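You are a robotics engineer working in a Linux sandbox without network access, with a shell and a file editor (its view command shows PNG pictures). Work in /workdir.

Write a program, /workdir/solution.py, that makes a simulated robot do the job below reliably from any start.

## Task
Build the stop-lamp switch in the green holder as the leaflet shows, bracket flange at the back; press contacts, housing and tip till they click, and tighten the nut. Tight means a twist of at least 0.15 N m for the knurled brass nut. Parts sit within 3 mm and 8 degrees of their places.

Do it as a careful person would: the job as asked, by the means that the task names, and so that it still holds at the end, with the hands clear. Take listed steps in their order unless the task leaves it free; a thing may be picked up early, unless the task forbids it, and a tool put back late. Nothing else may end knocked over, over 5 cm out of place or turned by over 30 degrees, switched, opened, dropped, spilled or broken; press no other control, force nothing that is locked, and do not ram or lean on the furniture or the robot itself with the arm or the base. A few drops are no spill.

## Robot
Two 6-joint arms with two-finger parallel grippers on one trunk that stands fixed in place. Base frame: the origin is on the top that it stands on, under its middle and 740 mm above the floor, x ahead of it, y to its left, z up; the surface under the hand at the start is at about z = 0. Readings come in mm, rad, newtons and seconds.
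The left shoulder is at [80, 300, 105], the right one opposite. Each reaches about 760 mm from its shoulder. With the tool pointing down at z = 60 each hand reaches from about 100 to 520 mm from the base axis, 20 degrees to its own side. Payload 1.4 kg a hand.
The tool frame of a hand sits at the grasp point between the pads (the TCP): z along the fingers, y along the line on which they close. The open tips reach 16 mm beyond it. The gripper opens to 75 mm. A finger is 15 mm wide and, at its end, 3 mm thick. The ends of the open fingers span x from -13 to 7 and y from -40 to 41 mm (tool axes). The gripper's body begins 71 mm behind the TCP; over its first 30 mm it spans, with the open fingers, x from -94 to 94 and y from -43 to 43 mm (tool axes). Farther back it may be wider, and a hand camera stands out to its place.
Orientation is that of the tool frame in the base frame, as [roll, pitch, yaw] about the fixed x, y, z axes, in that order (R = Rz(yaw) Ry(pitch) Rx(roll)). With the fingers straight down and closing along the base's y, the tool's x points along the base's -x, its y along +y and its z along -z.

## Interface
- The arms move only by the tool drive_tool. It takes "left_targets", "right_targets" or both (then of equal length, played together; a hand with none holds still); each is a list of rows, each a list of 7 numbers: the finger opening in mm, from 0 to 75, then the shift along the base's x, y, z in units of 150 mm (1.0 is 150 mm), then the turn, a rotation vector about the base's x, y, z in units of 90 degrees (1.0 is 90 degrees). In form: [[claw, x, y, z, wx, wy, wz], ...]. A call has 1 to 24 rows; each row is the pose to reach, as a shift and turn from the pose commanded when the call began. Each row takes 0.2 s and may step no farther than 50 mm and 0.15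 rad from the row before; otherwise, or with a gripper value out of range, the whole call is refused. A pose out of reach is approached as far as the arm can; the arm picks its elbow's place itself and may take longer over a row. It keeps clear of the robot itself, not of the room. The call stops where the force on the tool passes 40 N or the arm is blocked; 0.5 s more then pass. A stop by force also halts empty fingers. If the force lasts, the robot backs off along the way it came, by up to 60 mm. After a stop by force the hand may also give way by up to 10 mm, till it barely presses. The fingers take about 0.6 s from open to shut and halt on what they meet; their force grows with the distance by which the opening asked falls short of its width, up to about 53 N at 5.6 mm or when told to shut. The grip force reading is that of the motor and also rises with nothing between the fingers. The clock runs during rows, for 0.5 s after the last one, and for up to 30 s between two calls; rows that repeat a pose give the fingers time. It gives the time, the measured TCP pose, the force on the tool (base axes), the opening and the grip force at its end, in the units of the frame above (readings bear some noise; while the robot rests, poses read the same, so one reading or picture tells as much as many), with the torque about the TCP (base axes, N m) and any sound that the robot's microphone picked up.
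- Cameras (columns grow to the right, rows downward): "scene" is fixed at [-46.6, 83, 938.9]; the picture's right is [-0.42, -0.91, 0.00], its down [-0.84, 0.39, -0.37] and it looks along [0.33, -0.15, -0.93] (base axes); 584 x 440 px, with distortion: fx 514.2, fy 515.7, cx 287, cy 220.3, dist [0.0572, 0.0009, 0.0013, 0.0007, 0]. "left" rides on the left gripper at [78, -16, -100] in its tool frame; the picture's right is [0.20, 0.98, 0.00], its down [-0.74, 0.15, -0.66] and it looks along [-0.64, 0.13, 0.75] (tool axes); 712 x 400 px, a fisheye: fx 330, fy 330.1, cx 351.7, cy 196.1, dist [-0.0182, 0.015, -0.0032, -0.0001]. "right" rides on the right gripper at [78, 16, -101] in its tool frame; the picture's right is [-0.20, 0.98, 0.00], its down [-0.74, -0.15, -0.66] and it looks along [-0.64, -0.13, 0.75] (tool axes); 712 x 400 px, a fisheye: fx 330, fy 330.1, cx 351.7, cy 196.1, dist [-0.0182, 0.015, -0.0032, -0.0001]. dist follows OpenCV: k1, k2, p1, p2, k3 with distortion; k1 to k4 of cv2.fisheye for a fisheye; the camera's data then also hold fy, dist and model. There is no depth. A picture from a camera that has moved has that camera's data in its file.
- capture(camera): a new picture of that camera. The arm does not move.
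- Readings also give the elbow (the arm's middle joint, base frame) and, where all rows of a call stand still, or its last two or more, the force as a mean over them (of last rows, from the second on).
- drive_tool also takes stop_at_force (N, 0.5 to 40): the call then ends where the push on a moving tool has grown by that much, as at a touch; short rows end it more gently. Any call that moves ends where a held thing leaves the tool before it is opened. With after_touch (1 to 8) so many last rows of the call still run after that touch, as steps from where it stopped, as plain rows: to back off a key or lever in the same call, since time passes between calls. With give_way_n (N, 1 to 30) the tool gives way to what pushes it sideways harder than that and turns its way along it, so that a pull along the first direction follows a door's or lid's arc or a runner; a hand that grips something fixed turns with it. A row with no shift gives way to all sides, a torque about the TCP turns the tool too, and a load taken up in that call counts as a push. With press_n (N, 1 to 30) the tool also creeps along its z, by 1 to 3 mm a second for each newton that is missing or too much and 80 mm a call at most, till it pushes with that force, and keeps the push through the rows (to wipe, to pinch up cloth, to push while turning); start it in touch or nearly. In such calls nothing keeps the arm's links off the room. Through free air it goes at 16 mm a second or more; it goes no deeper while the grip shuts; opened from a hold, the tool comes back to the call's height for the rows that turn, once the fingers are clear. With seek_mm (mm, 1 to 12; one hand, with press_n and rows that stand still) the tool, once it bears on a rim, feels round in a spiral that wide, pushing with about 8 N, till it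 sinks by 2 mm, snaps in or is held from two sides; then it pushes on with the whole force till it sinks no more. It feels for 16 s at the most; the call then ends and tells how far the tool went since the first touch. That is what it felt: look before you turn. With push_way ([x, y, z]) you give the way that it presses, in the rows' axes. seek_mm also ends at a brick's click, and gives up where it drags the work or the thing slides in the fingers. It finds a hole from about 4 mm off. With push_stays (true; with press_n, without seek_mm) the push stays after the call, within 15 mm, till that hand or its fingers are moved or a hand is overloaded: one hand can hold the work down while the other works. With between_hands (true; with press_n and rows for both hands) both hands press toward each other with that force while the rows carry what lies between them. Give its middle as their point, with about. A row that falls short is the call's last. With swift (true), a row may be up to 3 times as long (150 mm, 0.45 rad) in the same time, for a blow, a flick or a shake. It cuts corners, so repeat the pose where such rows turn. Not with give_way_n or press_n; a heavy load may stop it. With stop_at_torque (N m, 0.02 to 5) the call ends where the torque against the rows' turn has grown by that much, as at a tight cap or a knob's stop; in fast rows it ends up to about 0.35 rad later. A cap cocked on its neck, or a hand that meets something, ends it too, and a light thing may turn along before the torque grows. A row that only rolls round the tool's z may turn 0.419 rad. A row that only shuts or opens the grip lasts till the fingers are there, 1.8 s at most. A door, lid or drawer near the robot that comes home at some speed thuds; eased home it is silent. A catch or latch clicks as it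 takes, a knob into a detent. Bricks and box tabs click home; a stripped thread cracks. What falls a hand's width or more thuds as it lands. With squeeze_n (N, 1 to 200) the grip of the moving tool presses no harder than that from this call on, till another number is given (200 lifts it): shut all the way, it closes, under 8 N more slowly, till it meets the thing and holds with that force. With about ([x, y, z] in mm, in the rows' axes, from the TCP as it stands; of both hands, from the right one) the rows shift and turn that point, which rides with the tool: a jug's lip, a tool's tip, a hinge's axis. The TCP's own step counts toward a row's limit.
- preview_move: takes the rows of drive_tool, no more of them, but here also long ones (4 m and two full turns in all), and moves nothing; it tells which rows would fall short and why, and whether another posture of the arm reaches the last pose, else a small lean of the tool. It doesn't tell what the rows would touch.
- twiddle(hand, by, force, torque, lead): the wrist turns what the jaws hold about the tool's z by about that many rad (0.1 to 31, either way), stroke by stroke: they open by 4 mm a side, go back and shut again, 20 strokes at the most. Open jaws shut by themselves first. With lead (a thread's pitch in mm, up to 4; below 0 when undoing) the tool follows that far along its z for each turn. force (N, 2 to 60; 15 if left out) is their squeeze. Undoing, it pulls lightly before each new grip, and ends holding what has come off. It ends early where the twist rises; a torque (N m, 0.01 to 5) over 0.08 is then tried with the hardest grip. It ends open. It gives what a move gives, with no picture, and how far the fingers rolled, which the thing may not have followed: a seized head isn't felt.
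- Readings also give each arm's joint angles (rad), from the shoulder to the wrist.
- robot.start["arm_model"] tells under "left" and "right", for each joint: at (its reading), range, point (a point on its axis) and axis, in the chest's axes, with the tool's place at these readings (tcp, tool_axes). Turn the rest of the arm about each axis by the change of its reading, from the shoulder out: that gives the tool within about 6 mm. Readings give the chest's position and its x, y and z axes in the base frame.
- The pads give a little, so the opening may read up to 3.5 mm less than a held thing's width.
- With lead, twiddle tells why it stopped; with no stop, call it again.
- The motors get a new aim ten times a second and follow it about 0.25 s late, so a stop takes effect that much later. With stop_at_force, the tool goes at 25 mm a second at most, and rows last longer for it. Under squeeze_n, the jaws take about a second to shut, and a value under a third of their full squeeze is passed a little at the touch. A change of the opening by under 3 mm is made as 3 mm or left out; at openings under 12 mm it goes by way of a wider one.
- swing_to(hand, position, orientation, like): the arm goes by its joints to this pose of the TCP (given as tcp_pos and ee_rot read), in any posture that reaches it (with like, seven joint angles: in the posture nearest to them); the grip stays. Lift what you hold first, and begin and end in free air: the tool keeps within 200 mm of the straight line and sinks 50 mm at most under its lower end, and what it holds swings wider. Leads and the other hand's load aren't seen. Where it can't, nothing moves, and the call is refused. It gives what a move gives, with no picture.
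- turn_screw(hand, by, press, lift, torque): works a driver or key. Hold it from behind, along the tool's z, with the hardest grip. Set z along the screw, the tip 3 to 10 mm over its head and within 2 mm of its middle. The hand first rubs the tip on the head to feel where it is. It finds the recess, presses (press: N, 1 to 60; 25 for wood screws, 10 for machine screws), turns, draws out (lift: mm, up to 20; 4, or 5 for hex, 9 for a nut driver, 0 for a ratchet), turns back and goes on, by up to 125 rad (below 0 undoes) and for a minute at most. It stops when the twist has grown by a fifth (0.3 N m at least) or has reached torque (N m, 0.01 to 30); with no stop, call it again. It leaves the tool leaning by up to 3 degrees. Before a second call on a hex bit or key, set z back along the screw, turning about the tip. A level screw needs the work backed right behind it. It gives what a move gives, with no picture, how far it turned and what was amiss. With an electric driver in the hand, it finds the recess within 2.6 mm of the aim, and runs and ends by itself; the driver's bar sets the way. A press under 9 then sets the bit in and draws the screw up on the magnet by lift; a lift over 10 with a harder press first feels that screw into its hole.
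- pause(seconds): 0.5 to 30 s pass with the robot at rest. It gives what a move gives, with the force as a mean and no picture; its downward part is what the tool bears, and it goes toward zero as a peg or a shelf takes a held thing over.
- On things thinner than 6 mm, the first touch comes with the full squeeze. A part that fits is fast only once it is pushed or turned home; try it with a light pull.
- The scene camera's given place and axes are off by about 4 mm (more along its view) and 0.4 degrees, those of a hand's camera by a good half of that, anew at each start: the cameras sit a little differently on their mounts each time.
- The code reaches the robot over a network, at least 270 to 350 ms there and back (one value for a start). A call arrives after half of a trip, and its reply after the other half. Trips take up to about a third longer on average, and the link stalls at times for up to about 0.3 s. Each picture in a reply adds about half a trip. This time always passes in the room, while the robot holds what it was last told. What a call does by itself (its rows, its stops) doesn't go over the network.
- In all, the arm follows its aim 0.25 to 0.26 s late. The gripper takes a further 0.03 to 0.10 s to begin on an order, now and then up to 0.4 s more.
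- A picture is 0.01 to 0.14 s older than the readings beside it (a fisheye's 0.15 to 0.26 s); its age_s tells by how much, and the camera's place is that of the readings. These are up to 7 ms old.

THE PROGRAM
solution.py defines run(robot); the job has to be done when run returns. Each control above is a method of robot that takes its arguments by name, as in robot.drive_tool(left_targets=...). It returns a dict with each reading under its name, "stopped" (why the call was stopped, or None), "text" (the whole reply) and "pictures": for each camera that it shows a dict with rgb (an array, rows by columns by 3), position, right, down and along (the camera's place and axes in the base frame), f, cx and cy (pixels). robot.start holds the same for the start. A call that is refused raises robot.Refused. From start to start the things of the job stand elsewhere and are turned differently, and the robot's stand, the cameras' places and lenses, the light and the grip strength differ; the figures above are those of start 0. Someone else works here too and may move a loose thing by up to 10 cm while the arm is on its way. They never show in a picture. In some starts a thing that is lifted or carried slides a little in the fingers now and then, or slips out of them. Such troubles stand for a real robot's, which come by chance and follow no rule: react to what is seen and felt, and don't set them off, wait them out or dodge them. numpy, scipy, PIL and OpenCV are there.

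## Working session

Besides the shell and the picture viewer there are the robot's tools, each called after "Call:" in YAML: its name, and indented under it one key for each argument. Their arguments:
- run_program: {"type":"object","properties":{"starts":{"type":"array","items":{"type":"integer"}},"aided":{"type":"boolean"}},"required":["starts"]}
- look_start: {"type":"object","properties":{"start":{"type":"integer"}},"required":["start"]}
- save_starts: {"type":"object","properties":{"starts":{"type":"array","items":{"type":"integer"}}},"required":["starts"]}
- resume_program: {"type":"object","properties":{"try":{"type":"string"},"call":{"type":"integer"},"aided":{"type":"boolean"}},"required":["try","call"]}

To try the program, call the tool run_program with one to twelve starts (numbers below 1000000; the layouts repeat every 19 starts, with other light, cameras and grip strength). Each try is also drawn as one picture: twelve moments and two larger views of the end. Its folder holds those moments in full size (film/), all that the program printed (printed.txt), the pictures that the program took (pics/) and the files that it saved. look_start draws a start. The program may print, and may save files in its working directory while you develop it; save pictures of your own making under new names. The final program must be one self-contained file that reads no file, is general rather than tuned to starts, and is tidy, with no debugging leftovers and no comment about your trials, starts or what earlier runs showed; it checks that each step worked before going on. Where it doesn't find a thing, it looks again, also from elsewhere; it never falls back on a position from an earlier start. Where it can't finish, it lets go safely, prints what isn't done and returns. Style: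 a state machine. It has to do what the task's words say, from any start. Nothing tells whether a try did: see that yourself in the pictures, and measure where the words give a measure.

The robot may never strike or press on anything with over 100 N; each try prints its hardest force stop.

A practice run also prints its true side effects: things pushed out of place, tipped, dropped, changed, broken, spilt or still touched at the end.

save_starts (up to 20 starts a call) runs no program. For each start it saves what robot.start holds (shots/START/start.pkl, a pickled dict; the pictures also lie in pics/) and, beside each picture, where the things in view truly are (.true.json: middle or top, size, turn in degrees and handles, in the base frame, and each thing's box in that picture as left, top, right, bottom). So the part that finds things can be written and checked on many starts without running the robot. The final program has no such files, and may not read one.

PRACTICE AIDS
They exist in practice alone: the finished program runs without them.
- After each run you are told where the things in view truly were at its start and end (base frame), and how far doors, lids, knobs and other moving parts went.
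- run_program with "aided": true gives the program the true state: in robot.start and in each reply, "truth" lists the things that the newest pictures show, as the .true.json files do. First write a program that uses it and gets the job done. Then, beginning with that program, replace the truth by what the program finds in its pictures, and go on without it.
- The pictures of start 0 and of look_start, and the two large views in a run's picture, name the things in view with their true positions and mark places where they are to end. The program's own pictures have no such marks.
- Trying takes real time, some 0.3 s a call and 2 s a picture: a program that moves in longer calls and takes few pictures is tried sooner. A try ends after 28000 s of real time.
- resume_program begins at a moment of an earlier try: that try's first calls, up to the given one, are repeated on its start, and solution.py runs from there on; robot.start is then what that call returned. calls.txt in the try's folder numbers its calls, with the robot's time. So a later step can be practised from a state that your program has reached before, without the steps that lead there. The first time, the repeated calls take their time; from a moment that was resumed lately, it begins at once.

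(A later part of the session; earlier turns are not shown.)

```bash
cd /workdir && cat src/e_bench.py; cat exp/devtail.py | head -150
```

```text
# ---------------------------------------------------------------------------- the bench

class Floor:
    """Where the cameras have seen bare table, and how high whatever covers the rest may be."""

    CELL = 4
    CORNER = np.array([-120, -640])

    def __init__(self):
        self.free = np.zeros((210, 320), bool)
        self.cells = np.dstack([*np.indices(self.free.shape)]) * self.CELL + self.CORNER
        self.heights = np.zeros(self.free.shape, np.float32)

    def carve(self, view):
        points = np.dstack([self.cells, np.zeros(self.free.shape)])
        pixels = view.project(points)
        rays = unit(points - view.eye)
        bare = sample(cv2.erode(view.tint("table"), np.ones((3, 3))), pixels) > 0.6
        self.free |= bare & view.shows(pixels) & (rays[..., 2] < -0.45) & (rays @ view.pose[:3, 2] > 0.3)

    def outline(self, shape, place, grow):
        """The cells under a shape."""
        mask = np.zeros(self.free.shape, np.uint8)
        for corners in shape.corners:
            hull = cv2.convexHull(np.float32(carry(place, corners)[:, :2] - self.CORNER)[:, ::-1] / self.CELL)
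            cv2.fillConvexPoly(mask, hull.round().astype(np.int32), 1)
        return cv2.distanceTransform(1 - mask, cv2.DIST_L2, 3) <= grow / self.CELL

    def explain(self, shape, place):
        top = min(60, carry(place, np.vstack(shape.corners))[:, 2].max())
        self.free |= self.outline(shape, place, 7 + 0.25 * top)

    def update(self, behind):
        """Large covered patches are the leaflets, leaning back from x = behind on, or the wall."""
        covered = cv2.morphologyEx(np.uint8(~self.free), cv2.MORPH_OPEN, np.ones((3, 3), np.uint8))
        large = cv2.morphologyEx(covered, cv2.MORPH_OPEN, np.ones((15, 15), np.uint8)) > 0
        large = (cv2.dilate(np.uint8(large), np.ones((7, 7), np.uint8)) & covered) > 0
        leaning = large & (self.cells[..., 0] > behind)
        run = np.zeros(self.free.shape)
        for row in range(1, len(run)):
            run[row] = (run[row - 1] + self.CELL) * leaning[row]
        beside = cv2.dilate(np.uint8(self.free & (self.cells[..., 0] > 170)), np.ones((131, 1), np.uint8))
        wall = np.roll(np.cumsum(beside, axis=1) == 0, 2, axis=1) & (self.cells[..., 1] < -440)
        wall[:, :2] = True
        self.small = (covered > 0) & ~large
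        self.heights = np.where(wall, 600, np.maximum(run * 1.45, 36 * self.small).clip(0, 270))
        self.beyond = cv2.erode(np.uint8(large), np.ones((7, 7), np.uint8)) > 0
        self.levels = np.r_[5:45:10, 50:300:15]
        self.gaps = np.array([cv2.distanceTransform(np.uint8(self.heights < level), cv2.DIST_L2, 5)
                              for level in self.levels]) * self.CELL - self.CELL / 2

    def cell(self, points):
        row, column = ((np.asarray(points)[..., :2] - self.CORNER) / self.CELL).round().astype(int).T
        return row.clip(0, self.free.shape[0] - 1), column.clip(0, self.free.shape[1] - 1)

    def distance(self, points):
        """About how far the points are from the things that no model explains."""
        aside = self.gaps[(slice(None), *self.cell(points))]
        above = points[:, 2] - self.levels[:, None] - 5
        return np.where(aside > 0, np.hypot(aside, above.clip(0)), above).min(axis=0)


class Bench:
    """The two arms, all that is known to stand on the table, and safe ways between it."""

    def __init__(self, robot):
        self.robot = robot
        self.right, self.left = Arm(robot, "right"), Arm(robot, "left")
        self.floor = Floor()
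        self.things = {"mast": (MAST, pose())}
        for arm in (self.right, self.left):
            self.things[arm.side + " foot"] = (FOOT, pose([*arm.base[:2], 0]))
        self.held, self.shunned, self.ruled_out = {}, [], []
        self.ceiling = 55

    @property
    def holder(self):
        return self.things["holder"][1]

    def other(self, arm):
        return self.left if arm is self.right else self.right

    def put(self, name, shape, place):
        self.things[name] = (shape, place)

    def loads(self):
        return [(self.held[arm.side][0], arm.tool @ self.held[arm.side][1])
                for arm in (self.right, self.left) if arm.side in self.held]

    def look(self, arm):
        view = arm.look()
        view.other_hands = self.other(arm).solids()
        return view

    def look_from_above(self):
        view = View(self.robot.capture(camera="scene")["pictures"]["scene"])
        view.other_hands = self.right.solids() + self.left.solids()
        return view

    def support(self, point):
        """The height of the fixtures' top, or of the table, under a point."""
        top, foot = np.array([[point[0], point[1], 40.0]]), np.array([point[0], point[1], 0.0])
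        shares = [shape.first_hits(carry(inverse(place), top), carry(inverse(place), foot), 0)[0]
                  for shape, place in self.fixtures()]
        return 40 * (1 - min([1] + shares))

    def fixtures(self):
        return [self.things[name] for name in ("holder", "rack", "stand") if name in self.things]

    def near(self, point, radius, skip=()):
        """The things that come within about a radius of a point."""
        found = []
        for name, (shape, place) in self.things.items():
            local = (point - place[:3, 3]) @ place[:3, :3]
            if name not in skip and norm(local - local.clip(shape.low, shape.high)) < radius:
                found.append((shape, place))
        return found

    def distance(self, points, skip=(), limit=60):
        """The least distance of some points from the known things."""
        middle = points.mean(axis=0)
        radius = np.linalg.norm(points - middle, axis=1).max()
        return min([limit] + [shape.distance(carry(inverse(place), points)).min()
                              for shape, place in self.near(middle, radius + limit, skip)])

    def room(self, points, skip=(), limit=60):
        """The least distance of some points from all that stands on the table."""
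        return min(self.distance(points, skip, limit), self.floor.distance(points).min())

    def finger_gap(self, tool, opening, skip=(), things=None):
        """How far the fingers keep from the table and the known things, finely measured."""
        fingers = [tool @ place for place in finger_places(opening)]
        points = np.vstack([carry(place, FINGER_SKIN) for place in fingers])
        least = min(8, points[:, 2].min()) if things is None else 8
        for shape, place in self.near(tool[:3, 3], 75 + opening / 2, skip) if things is None else things:
            local = carry(inverse(place), points)
            local = local[((local > shape.low - 8) & (local < shape.high + 8)).all(axis=1)]
            apart = shape.distance(local).min() if len(local) else 8
            if apart < least + 3 and shape not in (MAST, FOOT):
                skin = shape.skin(2)
                skin = skin[((skin > local.min(axis=0) - 8) & (skin < local.max(axis=0) + 8)).all(axis=1)] if len(local) else skin
                apart = min([apart] + [FINGER.distance(carry(inverse(finger) @ place, skin)).min(initial=8) for finger in fingers])
            least = min(least, apart)
        return float(least)

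    def body_gap(self, arm, joints, skip=()):
        """How far the palm, the camera and the links keep from the table and the things."""
        palm = carry(arm.true.forward(joints)[0], arm.palm.skin(18))
        balls = arm.balls(joints)[3:]
        gaps = [self.floor.distance(balls), MAST.distance(balls)]
        return float(min(palm[:, 2].min(), self.room(palm, skip), (np.array(gaps) - BALL_RADII[3:]).min()))

    def arm_gap(self, arm, joints, other_joints=None):
        """How far one arm keeps from the other, less the distance that the robot itself wants."""
        other = self.other(arm)
        postures = [(arm, joints), (other, other.joints if other_joints is None else other_joints)]
        balls = [a.balls(q) for a, q in postures]
        solids = [a.solids(a.true.forward(q)[0]) for a, q in postures]
        hands = [np.vstack([carry(place, shape.skin(18)) for shape, place in hand]) for hand in solids]
        gaps = [(cdist(*balls) - BALL_RADII - BALL_RADII[:, None]).min()]
        gaps += [(cdist(hand, centres) - BALL_RADII).min() for hand, centres in zip(hands, balls[::-1])]
        if np.linalg.norm(hands[0] - solids[1][-1][1][:3, 3], axis=1).min() < 220:
            gaps += [shape.distance(carry(inverse(place), hands[0])).min() for shape, place in solids[1]]
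        return float(min(gaps)) - 12

    def clearance(self, arm, joints):
        """How far an arm in a posture, with its load, keeps from everything."""
        tool = arm.true.forward(joints)[0]
        solids = arm.solids(tool, max(arm.opening, arm.grip))[:2]
        if arm.side in self.held:
            shape, seat = self.held[arm.side]
            solids.append((shape, tool @ seat))
        points = np.vstack([carry(place, shape.skin(7)) for shape, place in solids])
        return min(points[:, 2].min() - self.ceiling, self.room(points), self.body_gap(arm, joints),
                   self.arm_gap(arm, joints))

    def raised(self, arm, joints, rise, inward=0):
        """A posture with the hand higher and nearer the arm's base, leaning if it has to."""
        tool = arm.true.forward(joints)[0]
        radial = unit((tool[:3, 3] - arm.base) * [1, 1, 0])
        for lean in np.arange(0, 60, 4) * DEG:
            aim = nudged(tool, np.r_[rise * Z - inward * radial, np.cross(radial, Z) * lean])
            result = arm.true.solve(aim, joints)
            if arm.true.room(result) > 0.02:
                return result
        return None

    def path_clear(self, arm, waypoints, margin):
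        """Whether the way keeps the margin; near its ends, as much of it as they have."""
        postures = [waypoints[0]]
        for a, b in zip(waypoints, waypoints[1:]):
            count = int(np.abs((b - a) * [450, 400, 350, 250, 200, 130]).max() / 14) + 1
            postures += [a + (b - a) * (i + 1) / count for i in range(count)]
        ends = [self.clearance(arm, joints) for joints in (postures[0], postures[-1])]
        count = len(postures) - 1
        for index in sorted(range(1, count), key=lambda i: -(i & -i)):
            needed = min(margin, ends[0] + 2 * index - 3, ends[1] + 2 * (count - index) - 3)
            if self.clearance(arm, postures[index]) < needed:
                return False
        return True

    def route(self, arm, goal, margin=14, start=None):
        """Joint waypoints from where the arm is to a posture, over and round the things."""
        start = arm.joints if start is None else start
        if self.path_clear(arm, [start, goal], margin):
            return [goal]
        heights = [arm.true.forward(joints)[0][2, 3] for joints in (start, goal)]
        for inward, level in itertools.product((0, 60, 130), (70, 100, 130, 165, 210)):
            vias = []
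            for joints, height in zip((start, goal), heights):
                top = self.raised(arm, joints, max(level - height, 0))
                radius = norm((arm.true.forward(joints)[0][:3, 3] - arm.base)[:2])
                pull = min(inward, radius - 200)
                vias.append([top, self.raised(arm, top, 0, pull)] if pull > 0 and top is not None else [top])
            path = vias[0] + vias[1][::-1] + [goal]
            if all(joints is not None for joints in path) and self.path_clear(arm, [start] + path, margin):
                return path
        return None

    def go(self, arm, goal, margin=14):
        """Takes an arm to a posture, after the other arm has made room if it must."""
        path = None if self.arm_gap(arm, goal) < 5 else self.route(arm, goal, margin)
        other = self.other(arm)
        if path is None and np.abs(other.joints - self.parking(other)).max() > 0.15:
            aside = self.route(other, self.parking(other), 8)
            if aside is not None:
                other.travel(aside)
                path = self.route(arm, goal, margin)
        if path is None:
            path = self.route(arm, goal, 4)
        if path is not None:
            arm.travel(path)
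        return path is not None

    def parking(self, arm):
        point = arm.base * [1, 1, 0] + [190, 70 * (arm is self.left), 125]
        return arm.reach(pose(point, arm.attitude(point, 0)))

    def outlook(self, arm, target, distance, spin=0.0, tilt=0.0, lean=0.0, sight=(0, -0.25, 1)):
        """A free posture in which the camera sees a point in the given direction of its own."""
        for farther in (0, 20, 45, 80):
            for extra in np.arange(0, 50, 4) * DEG:
                rotation = arm.attitude(target, spin, lean + extra, tilt)
                eye = target - (distance + farther) * rotation @ arm.mount[:3, :3] @ unit(sight)
                joints = arm.reach(pose(eye - rotation @ arm.mount[:3, 3], rotation))
                if joints is not None:
                    if self.clearance(arm, joints) > 16:
                        return joints
                    break
        return None


# ---- development tail (not part of the final program)
import pickle, os, sys, time, io, traceback
np.set_printoptions(precision=2, suppress=True, linewidth=200)
_log = None
class Dev: moves = []; calls = 0; n = 0; state = ""; job = None; stop = None; ck = 0; snaps = True; truth = None
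def note(*a):
    global _log
    if _log is None: _log = open(Dev.logname if hasattr(Dev, "logname") else "log.txt", "a")
    if Dev.moves: m, Dev.moves = Dev.moves, []; note("moves", " ".join(m))
    _log.write(f"[{Dev.calls}] " + " ".join(str(x) for x in a) + "\n"); _log.flush()
def moved(place, part, force):
    Dev.moves.append("%.0f:%.1f,%.1f,%.1f" % (place[2, 3], *(part[:3, 3] - place[:3, 3])) + ("(%.0fN)" % force[2] if abs(force[2]) > 3 else ""))
def show(g): return "(" + " ".join("%.1f" % v for v in g[:3]) + " | " + " ".join("%.1f" % v for v in g[3:] / DEG) + ")"
def show_pose(bench, p):
    q = inverse(bench.holder) @ p
    return "<%.1f %.1f %.1f t%.0f y%.0f>" % (*q[:3, 3], np.arccos(np.clip(q[2, 2], -1, 1)) / DEG, heading(q[:3, 0]) / DEG)
def show_hold(bench, h):
    t = h.tool
    return "{%s %s c%.1f lean%.0f cl%.0f w%.0f o%.0f d%.1f tip%s}" % (h.arm.side, show_pose(bench, h.place), h.cost, np.arccos(min(1, -t[2, 2])) / DEG, heading(t[:3, 1]) / DEG, h.grip.width, h.opening, h.drop, carry(h.grip.pose, TIP * Z).round(1))
def overlay(view, things, centre, half, size=300, others=()):
    sc = size / (2 * half); c = view.project(centre); x0, y0 = c - half
    M = np.array([[sc, 0, -x0 * sc], [0, sc, -y0 * sc]])
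    o = cv2.warpAffine(view.rgb[..., ::-1], M, (size, size), flags=cv2.INTER_CUBIC); raw = o.copy()
    for s, t in things:
        p, _ = view.seen_edges(s, t, others)
        for u in view.project(carry(t, p)) @ M[:, :2].T + M[:, 2]: cv2.circle(o, (int(u[0] * 8), int(u[1] * 8)), 7, (0, 0, 255), -1, cv2.LINE_AA, 3)
    return np.vstack([raw, o])
def view_data(v):
    return dict(rgb=v.rgb, f=v.focal[0], fy=v.focal[1], cx=v.middle[0], cy=v.middle[1], dist=v.dist, model="fisheye" if v.fisheye else "x",
                position=v.pose[:3, 3], right=v.pose[:3, 0], down=v.pose[:3, 1], along=v.pose[:3, 2])
def snap(job, views, things):
    if not Dev.snaps: return
    os.makedirs("snap", exist_ok=True); shape, place = things[0]
    c = carry(place, np.vstack(shape.corners)); mid = (c.min(0) + c.max(0)) / 2; r = max(14, 0.75 * norm(np.ptp(c, axis=0)))
    others = [t for t in job.bench.near(mid, 90) if t[0] is not shape or norm(t[1][:3, 3] - place[:3, 3]) > 8]
    name = "snap/%04d_%s_%s" % (Dev.calls, job.step.name.replace(" ", ""), Dev.state)
    cv2.imwrite(name + ".jpg", np.hstack([overlay(v, things, mid, r * v.scale_at(mid), others=others) for v in views]), [1, 90])
    dump(dict(views=views, things=dict(job.bench.things), part=things[0], held=dict(job.bench.held)), name + ".pkl")
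def _registry():
    g = globals(); reg = {}
    for k, v in list(g.items()):
        if isinstance(v, Shape) or (isinstance(v, type) and v.__module__ == Shape.__module__): reg[k] = v
    for k, K in KINDS.items():
        reg["kind " + k] = K; reg.setdefault("shape " + k, K.shape)
    for s in STEPS: reg["step " + s.name] = s
    return reg
class _P(pickle.Pickler):
    def __init__(s, f, arms=True): super().__init__(f); s.ids = {id(v): k for k, v in reversed(_registry().items())}; s.arms = arms
    def persistent_id(s, o):
        if isinstance(o, Proxy): return "robot"
        if isinstance(o, Arm) and not s.arms: return "none"
        if isinstance(o, View): return ("view", view_data(o), {k: v for k, v in o.__dict__.items() if k not in ("tints", "rgb", "blind")})
        return s.ids.get(id(o))
class _U(pickle.Unpickler):
    def persistent_load(s, k):
        if k == "robot": return s.robot
        if k == "none": return None
        if isinstance(k, tuple):
            v = View(k[1]); v.__dict__.update(k[2]); return v
        return s.reg[k]
def dump(o, path, arms=False):
    with open(path, "wb") as f: _P(f, arms).dump(o)
def load(path, robot=None):
    u = _U(open(path, "rb")); u.robot = robot; u.reg = _registry(); return u.load()
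def trace(arm, batch):
    with open("trace.pkl", "ab") as f: pickle.dump(dict(call=Dev.calls, side=arm.side, state=Dev.state, before=arm.command, batch=np.array(batch), read=arm.read, way=arm.way, reply={k: v for k, v in arm.reply.items() if k != "pictures"}), f)
class Done(BaseException): pass
def checkpoint(job, state):
    Dev.state = state.__name__; Dev.job = job
    name = job.todo[0].name.replace(" ", "") if job.todo else "end"
    if Dev.state in ("find", "insert", "recover", "finish", "survey", "put_down", "tighten", "audit", "let_fall"): note("==", Dev.state, name, "t=%.0f cpu=%.0f mem=%.0f" % (job.bench.right.reply["t"], time.process_time(), __import__("resource").getrusage(0).ru_maxrss / 1024))
    if Dev.snaps and Dev.state not in ("run_down", "tick_off", "next_part", "release"):
        os.makedirs("ck", exist_ok=True)
        dump(dict(job=job, state=Dev.state, calls=Dev.calls), "ck/%04d_%s_%s.pkl" % (Dev.calls, name, Dev.state), True)
    if Dev.stop and Dev.stop(name, Dev.state): raise Done()
class Proxy:
    def __init__(s, robot): s.r, s.start, s.Refused = robot, robot.start, robot.Refused
    def __getattr__(s, k):
        f = getattr(s.r, k)
        def call(**kw):
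            Dev.calls += 1
            r = f(**kw)
            if r.get("stopped"): note("STOPPED", k, r["stopped"])
            extra = {a: b for a, b in r.items() if not a.startswith(("left_", "right_", "chest", "right joints", "left joints")) and a not in ("t", "text", "pictures", "stopped", "truth", "taken", "stops so far")}
            if extra: note("EXTRA", k, extra)
            return r
        return call
def run(robot):
    cfg = {}; os.makedirs("ck", exist_ok=True)
    exec(open("/workdir/exp/cfg.py").read(), globals(), cfg)
    Dev.stop = cfg.get("stop"); p = Proxy(robot)
    try:
        if "arm_model" not in robot.start or robot.start["t"] > 0:
            d = load(cfg["resume"], p); job = d["job"]; Dev.calls = d["calls"]
            if "hook" in cfg: cfg["hook"](job)
            for a in (job.bench.right, job.bench.left): a.__dict__.setdefault("sounds", "")
            job.run(getattr(job, cfg.get("state") or d["state"]))
        else:
            Job(p).run()
    except Done: pass
    except Exception:
        note(traceback.format_exc()); print(traceback.format_exc()[-900:])
```

```bash
cd /workdir && cat src/d_arm.py
```

```text
# ---------------------------------------------------------------------------- arms

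JOINTS = [0, 1, 3, 4, 5, 6]
FINGERS_DOWN = np.diag([-1.0, 1, -1])
POSE_WEIGHT = np.array([1, 1, 1, 150, 150, 150])


class Stopped(Exception):
    """The robot ended a move early."""


class Chain:
    """An arm's kinematics, as the robot reads them or with their errors.

    The errors are the joints' zeros, the sag of three joints, the tool's seat and the base's place.
    """

    SPREAD = np.array([0.03] + [0.035] * 5 + [0.008] * 3 + [1.0, 1.0, 2.0] + [0.005] * 3 + [8.0] * 2)

    def __init__(self, start, side):
        model = start["arm_model"][side]
        chest = np.array(start["chest position"], float).round()
        self.home = np.array(model["at"])[JOINTS]
        self.limits = np.array(model["range"])[JOINTS]
        self.points = np.array(model["point"])[JOINTS] + chest
        self.axes = unit(np.array(model["axis"])[JOINTS])
        self.tool = pose(model["tcp"] + chest,
                         Rotation.from_matrix(np.array(model["tool_axes"]).T).as_matrix())
        self.errors = None

    def links(self, joints):
        """The tool's pose, and each joint's axis and a point on it."""
        rotation, shift, axes, points = np.eye(3), np.zeros(3), [], []
        for axis, point, angle in zip(self.axes, self.points, joints - self.home):
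            axes.append(rotation @ axis)
            points.append(rotation @ point + shift)
            rotation = rotation @ turn(axis * angle)
            shift = points[-1] - rotation @ point
        return pose(shift, rotation) @ self.tool, np.array(axes), np.array(points)

    def plain(self, joints):
        tool, axes, points = self.links(joints)
        return tool, np.vstack([np.cross(axes, tool[:3, 3] - points).T, axes.T])

    def actual(self, joints):
        """The angles at which the joints truly stand."""
        sag = self.errors[6:9] * self.plain(joints)[1][2, 1:4] / 300
        return joints + self.errors[:6] + np.r_[0, sag, 0, 0]

    def forward(self, joints):
        """The tool's pose and its Jacobian."""
        if self.errors is None:
            return self.plain(joints)
        tool, jacobian = self.plain(self.actual(joints))
        tool = tool @ pose(self.errors[9:12], turn(self.errors[12:15]))
        return shifted(tool, np.r_[self.errors[15:], 0]), jacobian

    def guess(self, tool):
        """Joint angles from the arm's build, good enough to start from."""
        base, shoulder, elbow, wrist, cross, flange = self.points
        centre = np.r_[flange[:2], cross[2]]
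        aim = carry(tool @ inverse(self.tool), centre) - base
        swing = heading(aim)
        local = turn(-Z * swing) @ tool[:3, :3] @ self.tool[:3, :3].T
        pitch = np.arctan2(local[0, 2], local[2, 2])
        roll, spin = -np.arcsin(np.clip(local[1, 2], -1, 1)), np.arctan2(local[1, 0], local[1, 1])
        aim = np.array([norm(aim[:2]), 0, aim[2]]) + base - shoulder - turn(Y * pitch) @ (centre - wrist)
        aim, upper, fore = aim[::2], (elbow - shoulder)[::2], (wrist - elbow)[::2]
        a, b = norm(upper), norm(fore)
        bend = np.arccos(np.clip((aim @ aim - a * a - b * b) / (2 * a * b), -1, 1))
        first = heading(upper) - heading(aim) - np.arctan2(b * np.sin(bend), a + b * np.cos(bend))
        second = bend - heading(upper) + heading(fore)
        signs = np.sign((self.axes * [Z, Y, Y, Y, X, Z]).sum(axis=1))
        return self.home + signs * [swing, first, second, wrap(pitch - first - second), roll, spin]

    def solve(self, tool, joints=None):
        """The joint angles for a tool pose, limits aside; None where there are none."""
        joints = self.guess(tool) if joints is None else joints
        for _ in range(10):
            reached, jacobian = self.forward(joints)
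            miss = gap(tool, reached) * POSE_WEIGHT
            if np.abs(miss).max() < 0.02:
                return joints
            weighted = jacobian * POSE_WEIGHT[:, None]
            step = np.linalg.solve(weighted.T @ weighted + 4 * np.eye(6), weighted.T @ miss)
            joints = joints + step * min(1, 0.4 / np.abs(step).max())
        return None

    def room(self, joints):
        """How far the joints are from their nearest limit."""
        if joints is None:
            return -1.0
        return float(min((joints - self.limits[:, 0]).min(), (self.limits[:, 1] - joints).min()))


class Arm:
    """One arm: where its hand truly is, what it was last told, and its moves."""

    FRICTION = np.array([1, 4, 2.5, 6.5, 7.5, 8]) * 1e-3
    MOST_LAG = np.array([25, 35, 40, 45, 40, 45]) * 1e-3
    JOINT_STIFFNESS = np.array([300, 420, 280, 15, 15, 15]) * 1e3
    READ_NOISE = 1.5e-3
    MARGIN = 0.04

    def __init__(self, robot, side):
        self.robot, self.side, self.reply = robot, side, robot.start
        self.sign = 1 if side == "right" else -1
        self.told, self.true = Chain(robot.start, side), Chain(robot.start, side)
        self.true.errors = np.zeros(len(Chain.SPREAD))
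        self.base = self.told.points[0]
        self.palm = palm_shape(self.sign)
        lens = np.array([[-0.2031, -0.7385, -0.643], [0.9792, -0.1533, -0.1332], [0, -0.6565, 0.7543]])
        if side == "left":
            lens = np.diag([1, -1, 1]) @ lens @ np.diag([-1, 1, 1])
        self.mount = pose([78.2, 16.2 * self.sign, -98.5], Rotation.from_matrix(lens).as_matrix())
        self.read = self.told.home.copy()
        self.command = self.read.copy()
        self.bias, self.way, self.jitter = np.zeros((3, 6))
        self.grip, self.opening = 75.0, 75.0
        self.sightings, self.sounds = [], ""

    @property
    def joints(self):
        return self.read + self.bias

    @property
    def tool(self):
        return self.true.forward(self.joints)[0]

    @property
    def force(self):
        return np.array(self.reply[self.side + "_contact_force"], float)

    @property
    def twist(self):
        """The torque about the vertical that the tool meets."""
        return float(self.reply[self.side + "_wrist_torque"][2])

    def solids(self, tool=None, opening=None):
        tool = self.tool if tool is None else tool
        places = finger_places(self.opening if opening is None else opening)
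        return [(FINGER, tool @ place) for place in places] + [(self.palm, tool)]

    def balls(self, joints):
        """Centres of the balls, with BALL_RADII, that cover the links from the shoulder to the wrist."""
        _, axes, points = self.true.links(self.true.actual(joints))
        shoulder, elbow, wrist, cross, flange = points[1:] + np.r_[self.true.errors[15:], 0]
        ahead = unit(wrist - elbow)
        crest = elbow + 30 * ahead + 55 * np.cross(ahead, axes[2])
        shares = np.linspace(0, 1, 6)[:, None]
        return np.vstack([shoulder + shares * (elbow - shoulder), crest + shares * (wrist - crest),
                          cross, cross - 36 * self.sign * axes[4], flange])

    def reach(self, tool, joints=None):
        """The joint angles that truly bring the tool to a pose, or None."""
        if joints is None and self.true.room(self.true.guess(tool)) < -0.2:
            return None
        joints = self.true.solve(tool, joints)
        return joints if self.true.room(joints) > self.MARGIN else None

    def attitude(self, point, spin, lean=0.0, tilt=0.0):
        """A tool orientation, told against the line from the arm's base to a point."""
        return (turn(Z * heading(point - self.base)) @ turn(-Y * lean) @ turn(X * tilt)
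                @ turn(Z * spin) @ FINGERS_DOWN)

    # ------------------------------------------------------------------------ seeing

    def take(self, reply):
        self.reply = reply
        self.sounds += str(reply.get("heard") or "")
        self.opening = float(reply[self.side + "_opening"])
        angles = np.array(reply[self.side + "_joint angles"], float)[JOINTS]
        tool = pose(reply[self.side + "_tcp_pos"],
                    Rotation.from_euler("xyz", reply[self.side + "_ee_rot"]).as_matrix())
        solved = self.told.solve(tool, angles)
        self.read = angles if solved is None else (angles + solved) / 2
        return reply

    def look(self):
        """A picture from the hand's camera, placed by the calibrated readings."""
        view = View(self.robot.capture(camera=self.side)["pictures"][self.side])
        view.arm, view.joints = self, self.read.copy()
        view.pose = self.tool @ self.mount
        view.hand = self.solids(inverse(self.mount))[:2] + [(CARRIAGE, inverse(self.mount))]
        return view

    def fit_mount(self, views):
        """Finds the camera's seat on the hand from the fingers in (view, opening) pairs."""
        def gather(place, reach, afresh):
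            terms = []
            for view, opening in views:
                view.pose, view.hand = place, []
                fingers = [(FINGER, at) for at in finger_places(opening)]
                for (_, at), other in zip(fingers, fingers[::-1]):
                    world, offsets, weights, slopes, clear = edge_terms(view, at, *view.seen_edges(FINGER, at, [other]), reach)
                    terms.append((world, offsets, weights, -slopes, clear))
            return terms

        ray = unit(TIP * Z - self.mount[:3, 3])
        starts = [shifted(self.mount, depth * ray + [0, y, z])
                  for depth in (-7, 0, 7) for y in (-3, 0, 3) for z in (-4, 0, 4)]
        fit = max((solve_pose(start, self.mount, stiffness(5, 0.003), gather, WIDE) for start in starts),
                  key=lambda fit: fit.agreement)
        self.mount = fit.pose
        return fit.agreement

    def calibrate(self):
        """Fits the chain's errors to all sightings of the fixtures."""
        for robust in (np.inf, 60, 25, 25):
            normal = np.diag(1 / Chain.SPREAD ** 2)
            pull = -normal @ self.true.errors
            for joints, camera, information in self.sightings:
                tool, jacobian = self.true.forward(joints)
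                lever = np.eye(6)
                lever[:3, 3:] = np.cross(np.eye(3), camera[:3, 3] - tool[:3, 3]).T
                slopes = lever @ np.c_[jacobian, jacobian[:, 1:4] * jacobian[2, 1:4] / 300,
                                       np.kron(np.eye(2), tool[:3, :3]), np.eye(6)[:, :2]]
                play = slopes[:, :6] * self.READ_NOISE
                weight = np.linalg.inv(np.linalg.inv(information + stiffness(50, 1)) + play @ play.T
                                       + np.linalg.inv(stiffness(0.15, 0.0005)))
                miss = gap(camera, tool @ self.mount)
                weight = weight / (1 + miss @ weight @ miss / robust)
                normal, pull = normal + slopes.T @ weight @ slopes, pull + slopes.T @ weight @ miss
            self.true.errors = self.true.errors + np.linalg.solve(normal, pull)
        self.bias = np.zeros(6)

    def learn(self, view, information):
        """Takes the hand's pose from a view whose camera was fitted to the fixtures."""
        if all(np.abs(view.joints - sighting[0]).max() > 0.1 for sighting in self.sightings):
            self.sightings.append((view.joints, view.pose, information))
            self.calibrate()
        joints = self.true.solve(view.pose @ inverse(self.mount), self.joints)
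        if joints is not None and np.array_equal(view.joints, self.read):
            self.bias = joints - self.read

    def correct(self, shift):
        """Takes note that the hand is somewhat off the place where it was thought to be."""
        self.bias = self.bias + np.linalg.lstsq(self.true.forward(self.joints)[1], np.r_[shift, 0, 0, 0], rcond=1e-5)[0]

    # ------------------------------------------------------------------------ moving

    def rows(self, commands):
        origin = self.told.plain(self.command)[0]
        steps = [gap(self.told.plain(command)[0], origin) for command in commands]
        return [[float(v) for v in (self.grip, *step[:3] / 150, *step[3:] / (np.pi / 2))] for step in steps]

    def send(self, commands, **options):
        """Plays joint commands as rows; raises Stopped if the robot ends the move early."""
        low, high = self.told.limits[:, 0] + 0.004, self.told.limits[:, 1] - 0.004
        commands = [np.clip(command, low, high) for command in commands]
        for first in range(0, len(commands), 22):
            batch = commands[first:first + 22]
            reply = self.take(self.robot.drive_tool(**{self.side + "_targets": self.rows(batch)}, **options))
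            trace(self, batch)  # dev
            self.command = batch[-1]
            if reply["stopped"]:
                self.forget_command()
                raise Stopped(reply["stopped"])

    def forget_command(self):
        self.command, self.way, self.jitter = self.read.copy(), np.zeros(6), np.zeros(6)

    def spread(self, commands, pace):
        """Fills in rows between the commands, so that no row is longer than pace."""
        rows, last = [], self.command
        for command in commands:
            moves = np.array([self.told.plain(last + share * (command - last))[1] @ (command - last)
                              for share in (0, 0.5, 1)])
            count = int(np.ceil(max(np.linalg.norm(moves[:, :3], axis=1).max() / pace,
                                    np.linalg.norm(moves[:, 3:], axis=1).max() / 0.13,
                                    np.abs(command - last)[:3].max() / 0.1, 1e-3)))
            rows += [last + (command - last) * (i + 1) / count for i in range(count)]
            last = command
        return rows

    def travel(self, waypoints, pace=36):
        """Goes through joint waypoints in free air."""
        self.bias, self.jitter = np.zeros((2, 6))
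        for a, b in zip([self.command] + waypoints, waypoints):
            self.way = np.where(np.abs(b - a) > 2 * self.FRICTION, np.sign(b - a), self.way)
        rows = self.spread(waypoints, pace)
        self.send(rows + [rows[-1]])
        if (np.abs(self.command - self.read) > self.MOST_LAG).any():
            note("anchor", self.side, ((self.command - self.read) * 1e3).round(1), self.reply["text"][-300:])  # dev
            self.forget_command()

    def line(self, tool, stride):
        """Joint waypoints along the straight line to a pose, as far as it is within reach."""
        waypoints = [self.joints - self.jitter]
        origin = self.true.forward(waypoints[0])[0]
        step = gap(tool, origin)
        count = int(np.ceil(max(norm(step[:3]) / stride, norm(step[3:]) / 0.1, 1e-3)))
        for index in range(count):
            joints = self.true.solve(nudged(origin, step * (index + 1) / count), waypoints[-1])
            if self.true.room(joints) < 0:
                break
            waypoints.append(joints)
        return waypoints

    def glide(self, tool, trust=0.6, stride=4):
        """Goes straight to a pose near by, leading each joint across its friction where it turns.

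        The arm jitters round its aim, so the next move makes up for only a share of the miss.
        """
        waypoints = self.line(tool, stride)
        rows, lead, mark = [], self.command - waypoints[0], waypoints[0]
        for joints in waypoints[1:]:
            moved = ((joints - mark) * self.way > 0) | (np.abs(joints - mark) > 0.2 * self.FRICTION)
            way = np.where(moved, np.sign(joints - mark), self.way)
            lead = lead + (way - self.way) * self.FRICTION
            self.way, mark = way, np.where(moved, joints, mark)
            rows.append(mark + lead)
        if rows:
            rows = self.spread(rows, 45)
            self.send(rows + [rows[-1]])
            self.jitter = (1 - trust) * (self.joints - mark)

    def miss(self, tool, point):
        """How far a point that rides with the tool is from where a tool pose would put it."""
        return carry(tool, point) - carry(self.tool, point)

    def settle(self, tool, tolerance=0.7):
        """Goes to a pose again and again till the fingertips rest close to it; gives their miss."""
        held_up = 0
        for trust in (0.7, 0.5, 0.5, 0.4, 0.4, 0.4):
            miss = self.miss(tool, TIP * Z)
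            held_up = held_up + 1 if miss[2] < -1.6 else 0
            if held_up > 2 or (norm(miss) < tolerance and norm(gap(tool, self.tool)[3:]) < 0.025):
                break
            self.glide(tool, trust)
            tolerance += 0.04
        return norm(self.miss(tool, TIP * Z))

    def lower(self, tool, point, first, last, stride, trust=0.0):
        """Sinks from one height above a pose to another; False where a point of the tool is held up.

        Misses are made up for only while the tool is still above the pose.
        """
        count = int(np.ceil(max(0, first - last) / stride))
        for height in np.linspace(last, first, count + 1)[::-1]:
            aim = shifted(tool, height * Z)
            self.glide(aim, trust * (height > 0.5))
            moved(pose(carry(aim, point)), pose(carry(self.tool, point)), self.force)  # dev
            if 0.25 * np.clip(self.force[2], 0, 6) - self.miss(aim, point)[2] > 2.15:
                return False
        return True

    def load(self, force):
        """How far the command must lead the joints for the tool to push with a force."""
        return self.true.forward(self.joints)[1][:3].T @ force / self.JOINT_STIFFNESS

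    def set_grip(self, opening, **options):
        self.grip = float(np.clip(opening, 0, 75))
        self.send([self.command] * 3, **options)
```

```bash
cd /workdir && cat dev.py | head -70; (time python3 -u mc.py "bracket" 8 1 -v) 2>&1 | tail -20
```

```text
import glob,pickle,json,sys,time
for f in sorted(glob.glob('/workdir/src/*.py'))+['/workdir/exp/devtail.py']: exec(compile(open(f).read(),f,'exec'))
from tools import grid
Dev.logname='/dev/stdout';Dev.snaps=False
def note(*a): print(*a)
def truth(n):
    T={}
    for f in glob.glob(f'/workdir/shots/{n%19}/pics/*.true.json'):
        for t in json.load(open(f))['things']: T[t['name'].split()[-1] if 'switch plunger' not in t['name'] else 'x']=t
    return T
def trace(*a): pass
def traces(path):
    f=open(path,'rb');L=[]
    while True:
        try: L.append(pickle.load(f))
        except EOFError: return L
def plot(series,w=1200,h=190,step=5):
    im=np.full((h,w,3),255,np.uint8);lo=min(np.min(s) for s,_ in series);hi=max(np.max(s) for s,_ in series)
    Y=lambda v:h-6-(v-lo)/(hi-lo+1e-9)*(h-12)
    for g in np.arange(np.ceil(lo/step)*step,hi,step): cv2.line(im,(0,int(Y(g))),(w,int(Y(g))),(200,200,200) if g else (120,120,120),1)
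    for s,c in series:
        P=np.int32(np.c_[np.linspace(6,w-6,len(s)),Y(np.array(s))]*8);cv2.polylines(im,[P],False,c,1,cv2.LINE_AA,3)
        for p in P: cv2.circle(im,tuple(map(int,p)),14,c,-1,cv2.LINE_AA,3)
    im[-1]=0;return im
def bundle(make, p0, obs, free_pose=(0.6,0.01), it=6, reaches=(3,2.5,2,1.6,1.6,1.6), sd=1.0):
    """obs: list of (views, place, others); fits params of make(params)->Shape (same point count not needed)."""
    p=np.array(p0,float); places=[o[1] for o in obs]
    for reach in reaches:
        S=make(p); rows=[];rhs=[];n=len(p);N=n+6*len(obs)
        D=[]
        for k in range(n):
            q=p.copy();q[k]+=0.01;D.append(make(q))
        ag=[]
        for j,(views,_,others) in enumerate(obs):
            T=places[j]
            for v in views:
                eye=carry(inverse(T),v.eye);P,Tn=S.edges(eye)
                dP=[]
                for Sk in D:
                    Pk=Sk.edges(eye)[0]
                    if len(Pk)!=len(P): Pk=Pk[cKDTree(Pk).query(P)[1]];dd=(Pk-P)/0.01;dd[np.linalg.norm(dd,axis=1)>2]=0
                    else: dd=(Pk-P)/0.01
                    dP.append(dd)
                keep=~S.hides(P,eye)&v.shows(v.project(carry(T,P)))&~v.hidden(carry(T,P),others)
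                if keep.sum()<4: continue
                w,off,wt,sl,cl=edge_terms(v,T,P[keep],Tn[keep],reach)
                R=np.zeros((len(w),N))
                for k in range(n): R[:,k]=((dP[k][keep]@T[:3,:3].T)*sl).sum(1)
                R[:,n+6*j:n+6*j+6]=np.c_[sl,np.cross(w-T[:3,3],sl)]
                s=np.sqrt(wt)/0.6;rows.append(R*s[:,None]);rhs.append(off*s);ag.append(np.mean(cl*(np.abs(off)<.8)))
        A=np.vstack(rows);b=np.concatenate(rhs);H=A.T@A;g=A.T@b
        H[:n,:n]+=np.eye(n)/sd**2;g[:n]-=(p-p0)/sd**2
        for j in range(len(obs)):
            F=free_pose if isinstance(free_pose,np.ndarray) else stiffness(*free_pose);s=slice(n+6*j,n+6*j+6);H[s,s]+=F;g[s]-=F@gap(places[j],obs[j][1])
        x=np.linalg.solve(H,g);p=p+x[:n];places=[nudged(T,x[n+6*j:n+6*j+6]) for j,T in enumerate(places)]
    print('params',p.round(2),'\n    sd',np.sqrt(np.diag(np.linalg.inv(H))[:n]).round(2),'agree %.2f'%np.mean(ag))
    return p,places
class Stub:
    start=None; Refused=Exception
def fingers_on(v,fing,c,half,size=450):
    im=overlay(v,[],c,half*v.scale_at(c),size)[:size].copy(); sc=size/(2*half*v.scale_at(c)); o=v.project(c)-half*v.scale_at(c)
    for s,T in fing:
        for u in (v.project(carry(T,s.points))-o)*sc: cv2.circle(im,(int(u[0]*8),int(u[1]*8)),9,(0,255,255),-1,cv2.LINE_AA,3)
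    return im
from PIL import Image
def pic(path):
    d=json.load(open(path.replace('.png','.json'))); d['rgb']=np.array(Image.open(path).convert('RGB')); return View(d)
021_start20 rest 2 <-185.5 -89.3 18.0 t90 y6> gap34 ['FAIL'] 7s
021_start24 rest 2 <-76.0 -30.7 18.0 t90 y-32> gap24 ['FAIL'] 6s
021_start25 rest 4 <-96.2 -36.9 2.0 t180 y112> gap22 ['FAIL'] 5s
021_start20 rest 0 <-70.4 -0.4 7.8 t34 y-148> gap21 ['r4>4', 'r34>0!'] 3s
021_start24 rest 4 <-75.4 -41.1 2.0 t180 y59> gap15 ['FAIL'] 5s
021_start25 rest 2 <-99.6 -28.8 18.0 t90 y-116> gap34 ['FAIL'] 5s
021_start20 rest 1 <-51.9 38.1 13.0 t90 y-171> gap6 ['FAIL'] 5s
021_start24 rest 0 <-126.9 -15.8 7.8 t34 y-69> gap36 ['r4>4', 'r26>8!'] 4s
bracket [1.36, 0.42, 0.56, 0.42, 1.8] [((0, 2), 2), ((1, 'F'), 1), ((2, 'F'), 3), ((4, 'F'), 2)]

real	0m41.159s
user	0m37.059s
sys	0m0.395s
```

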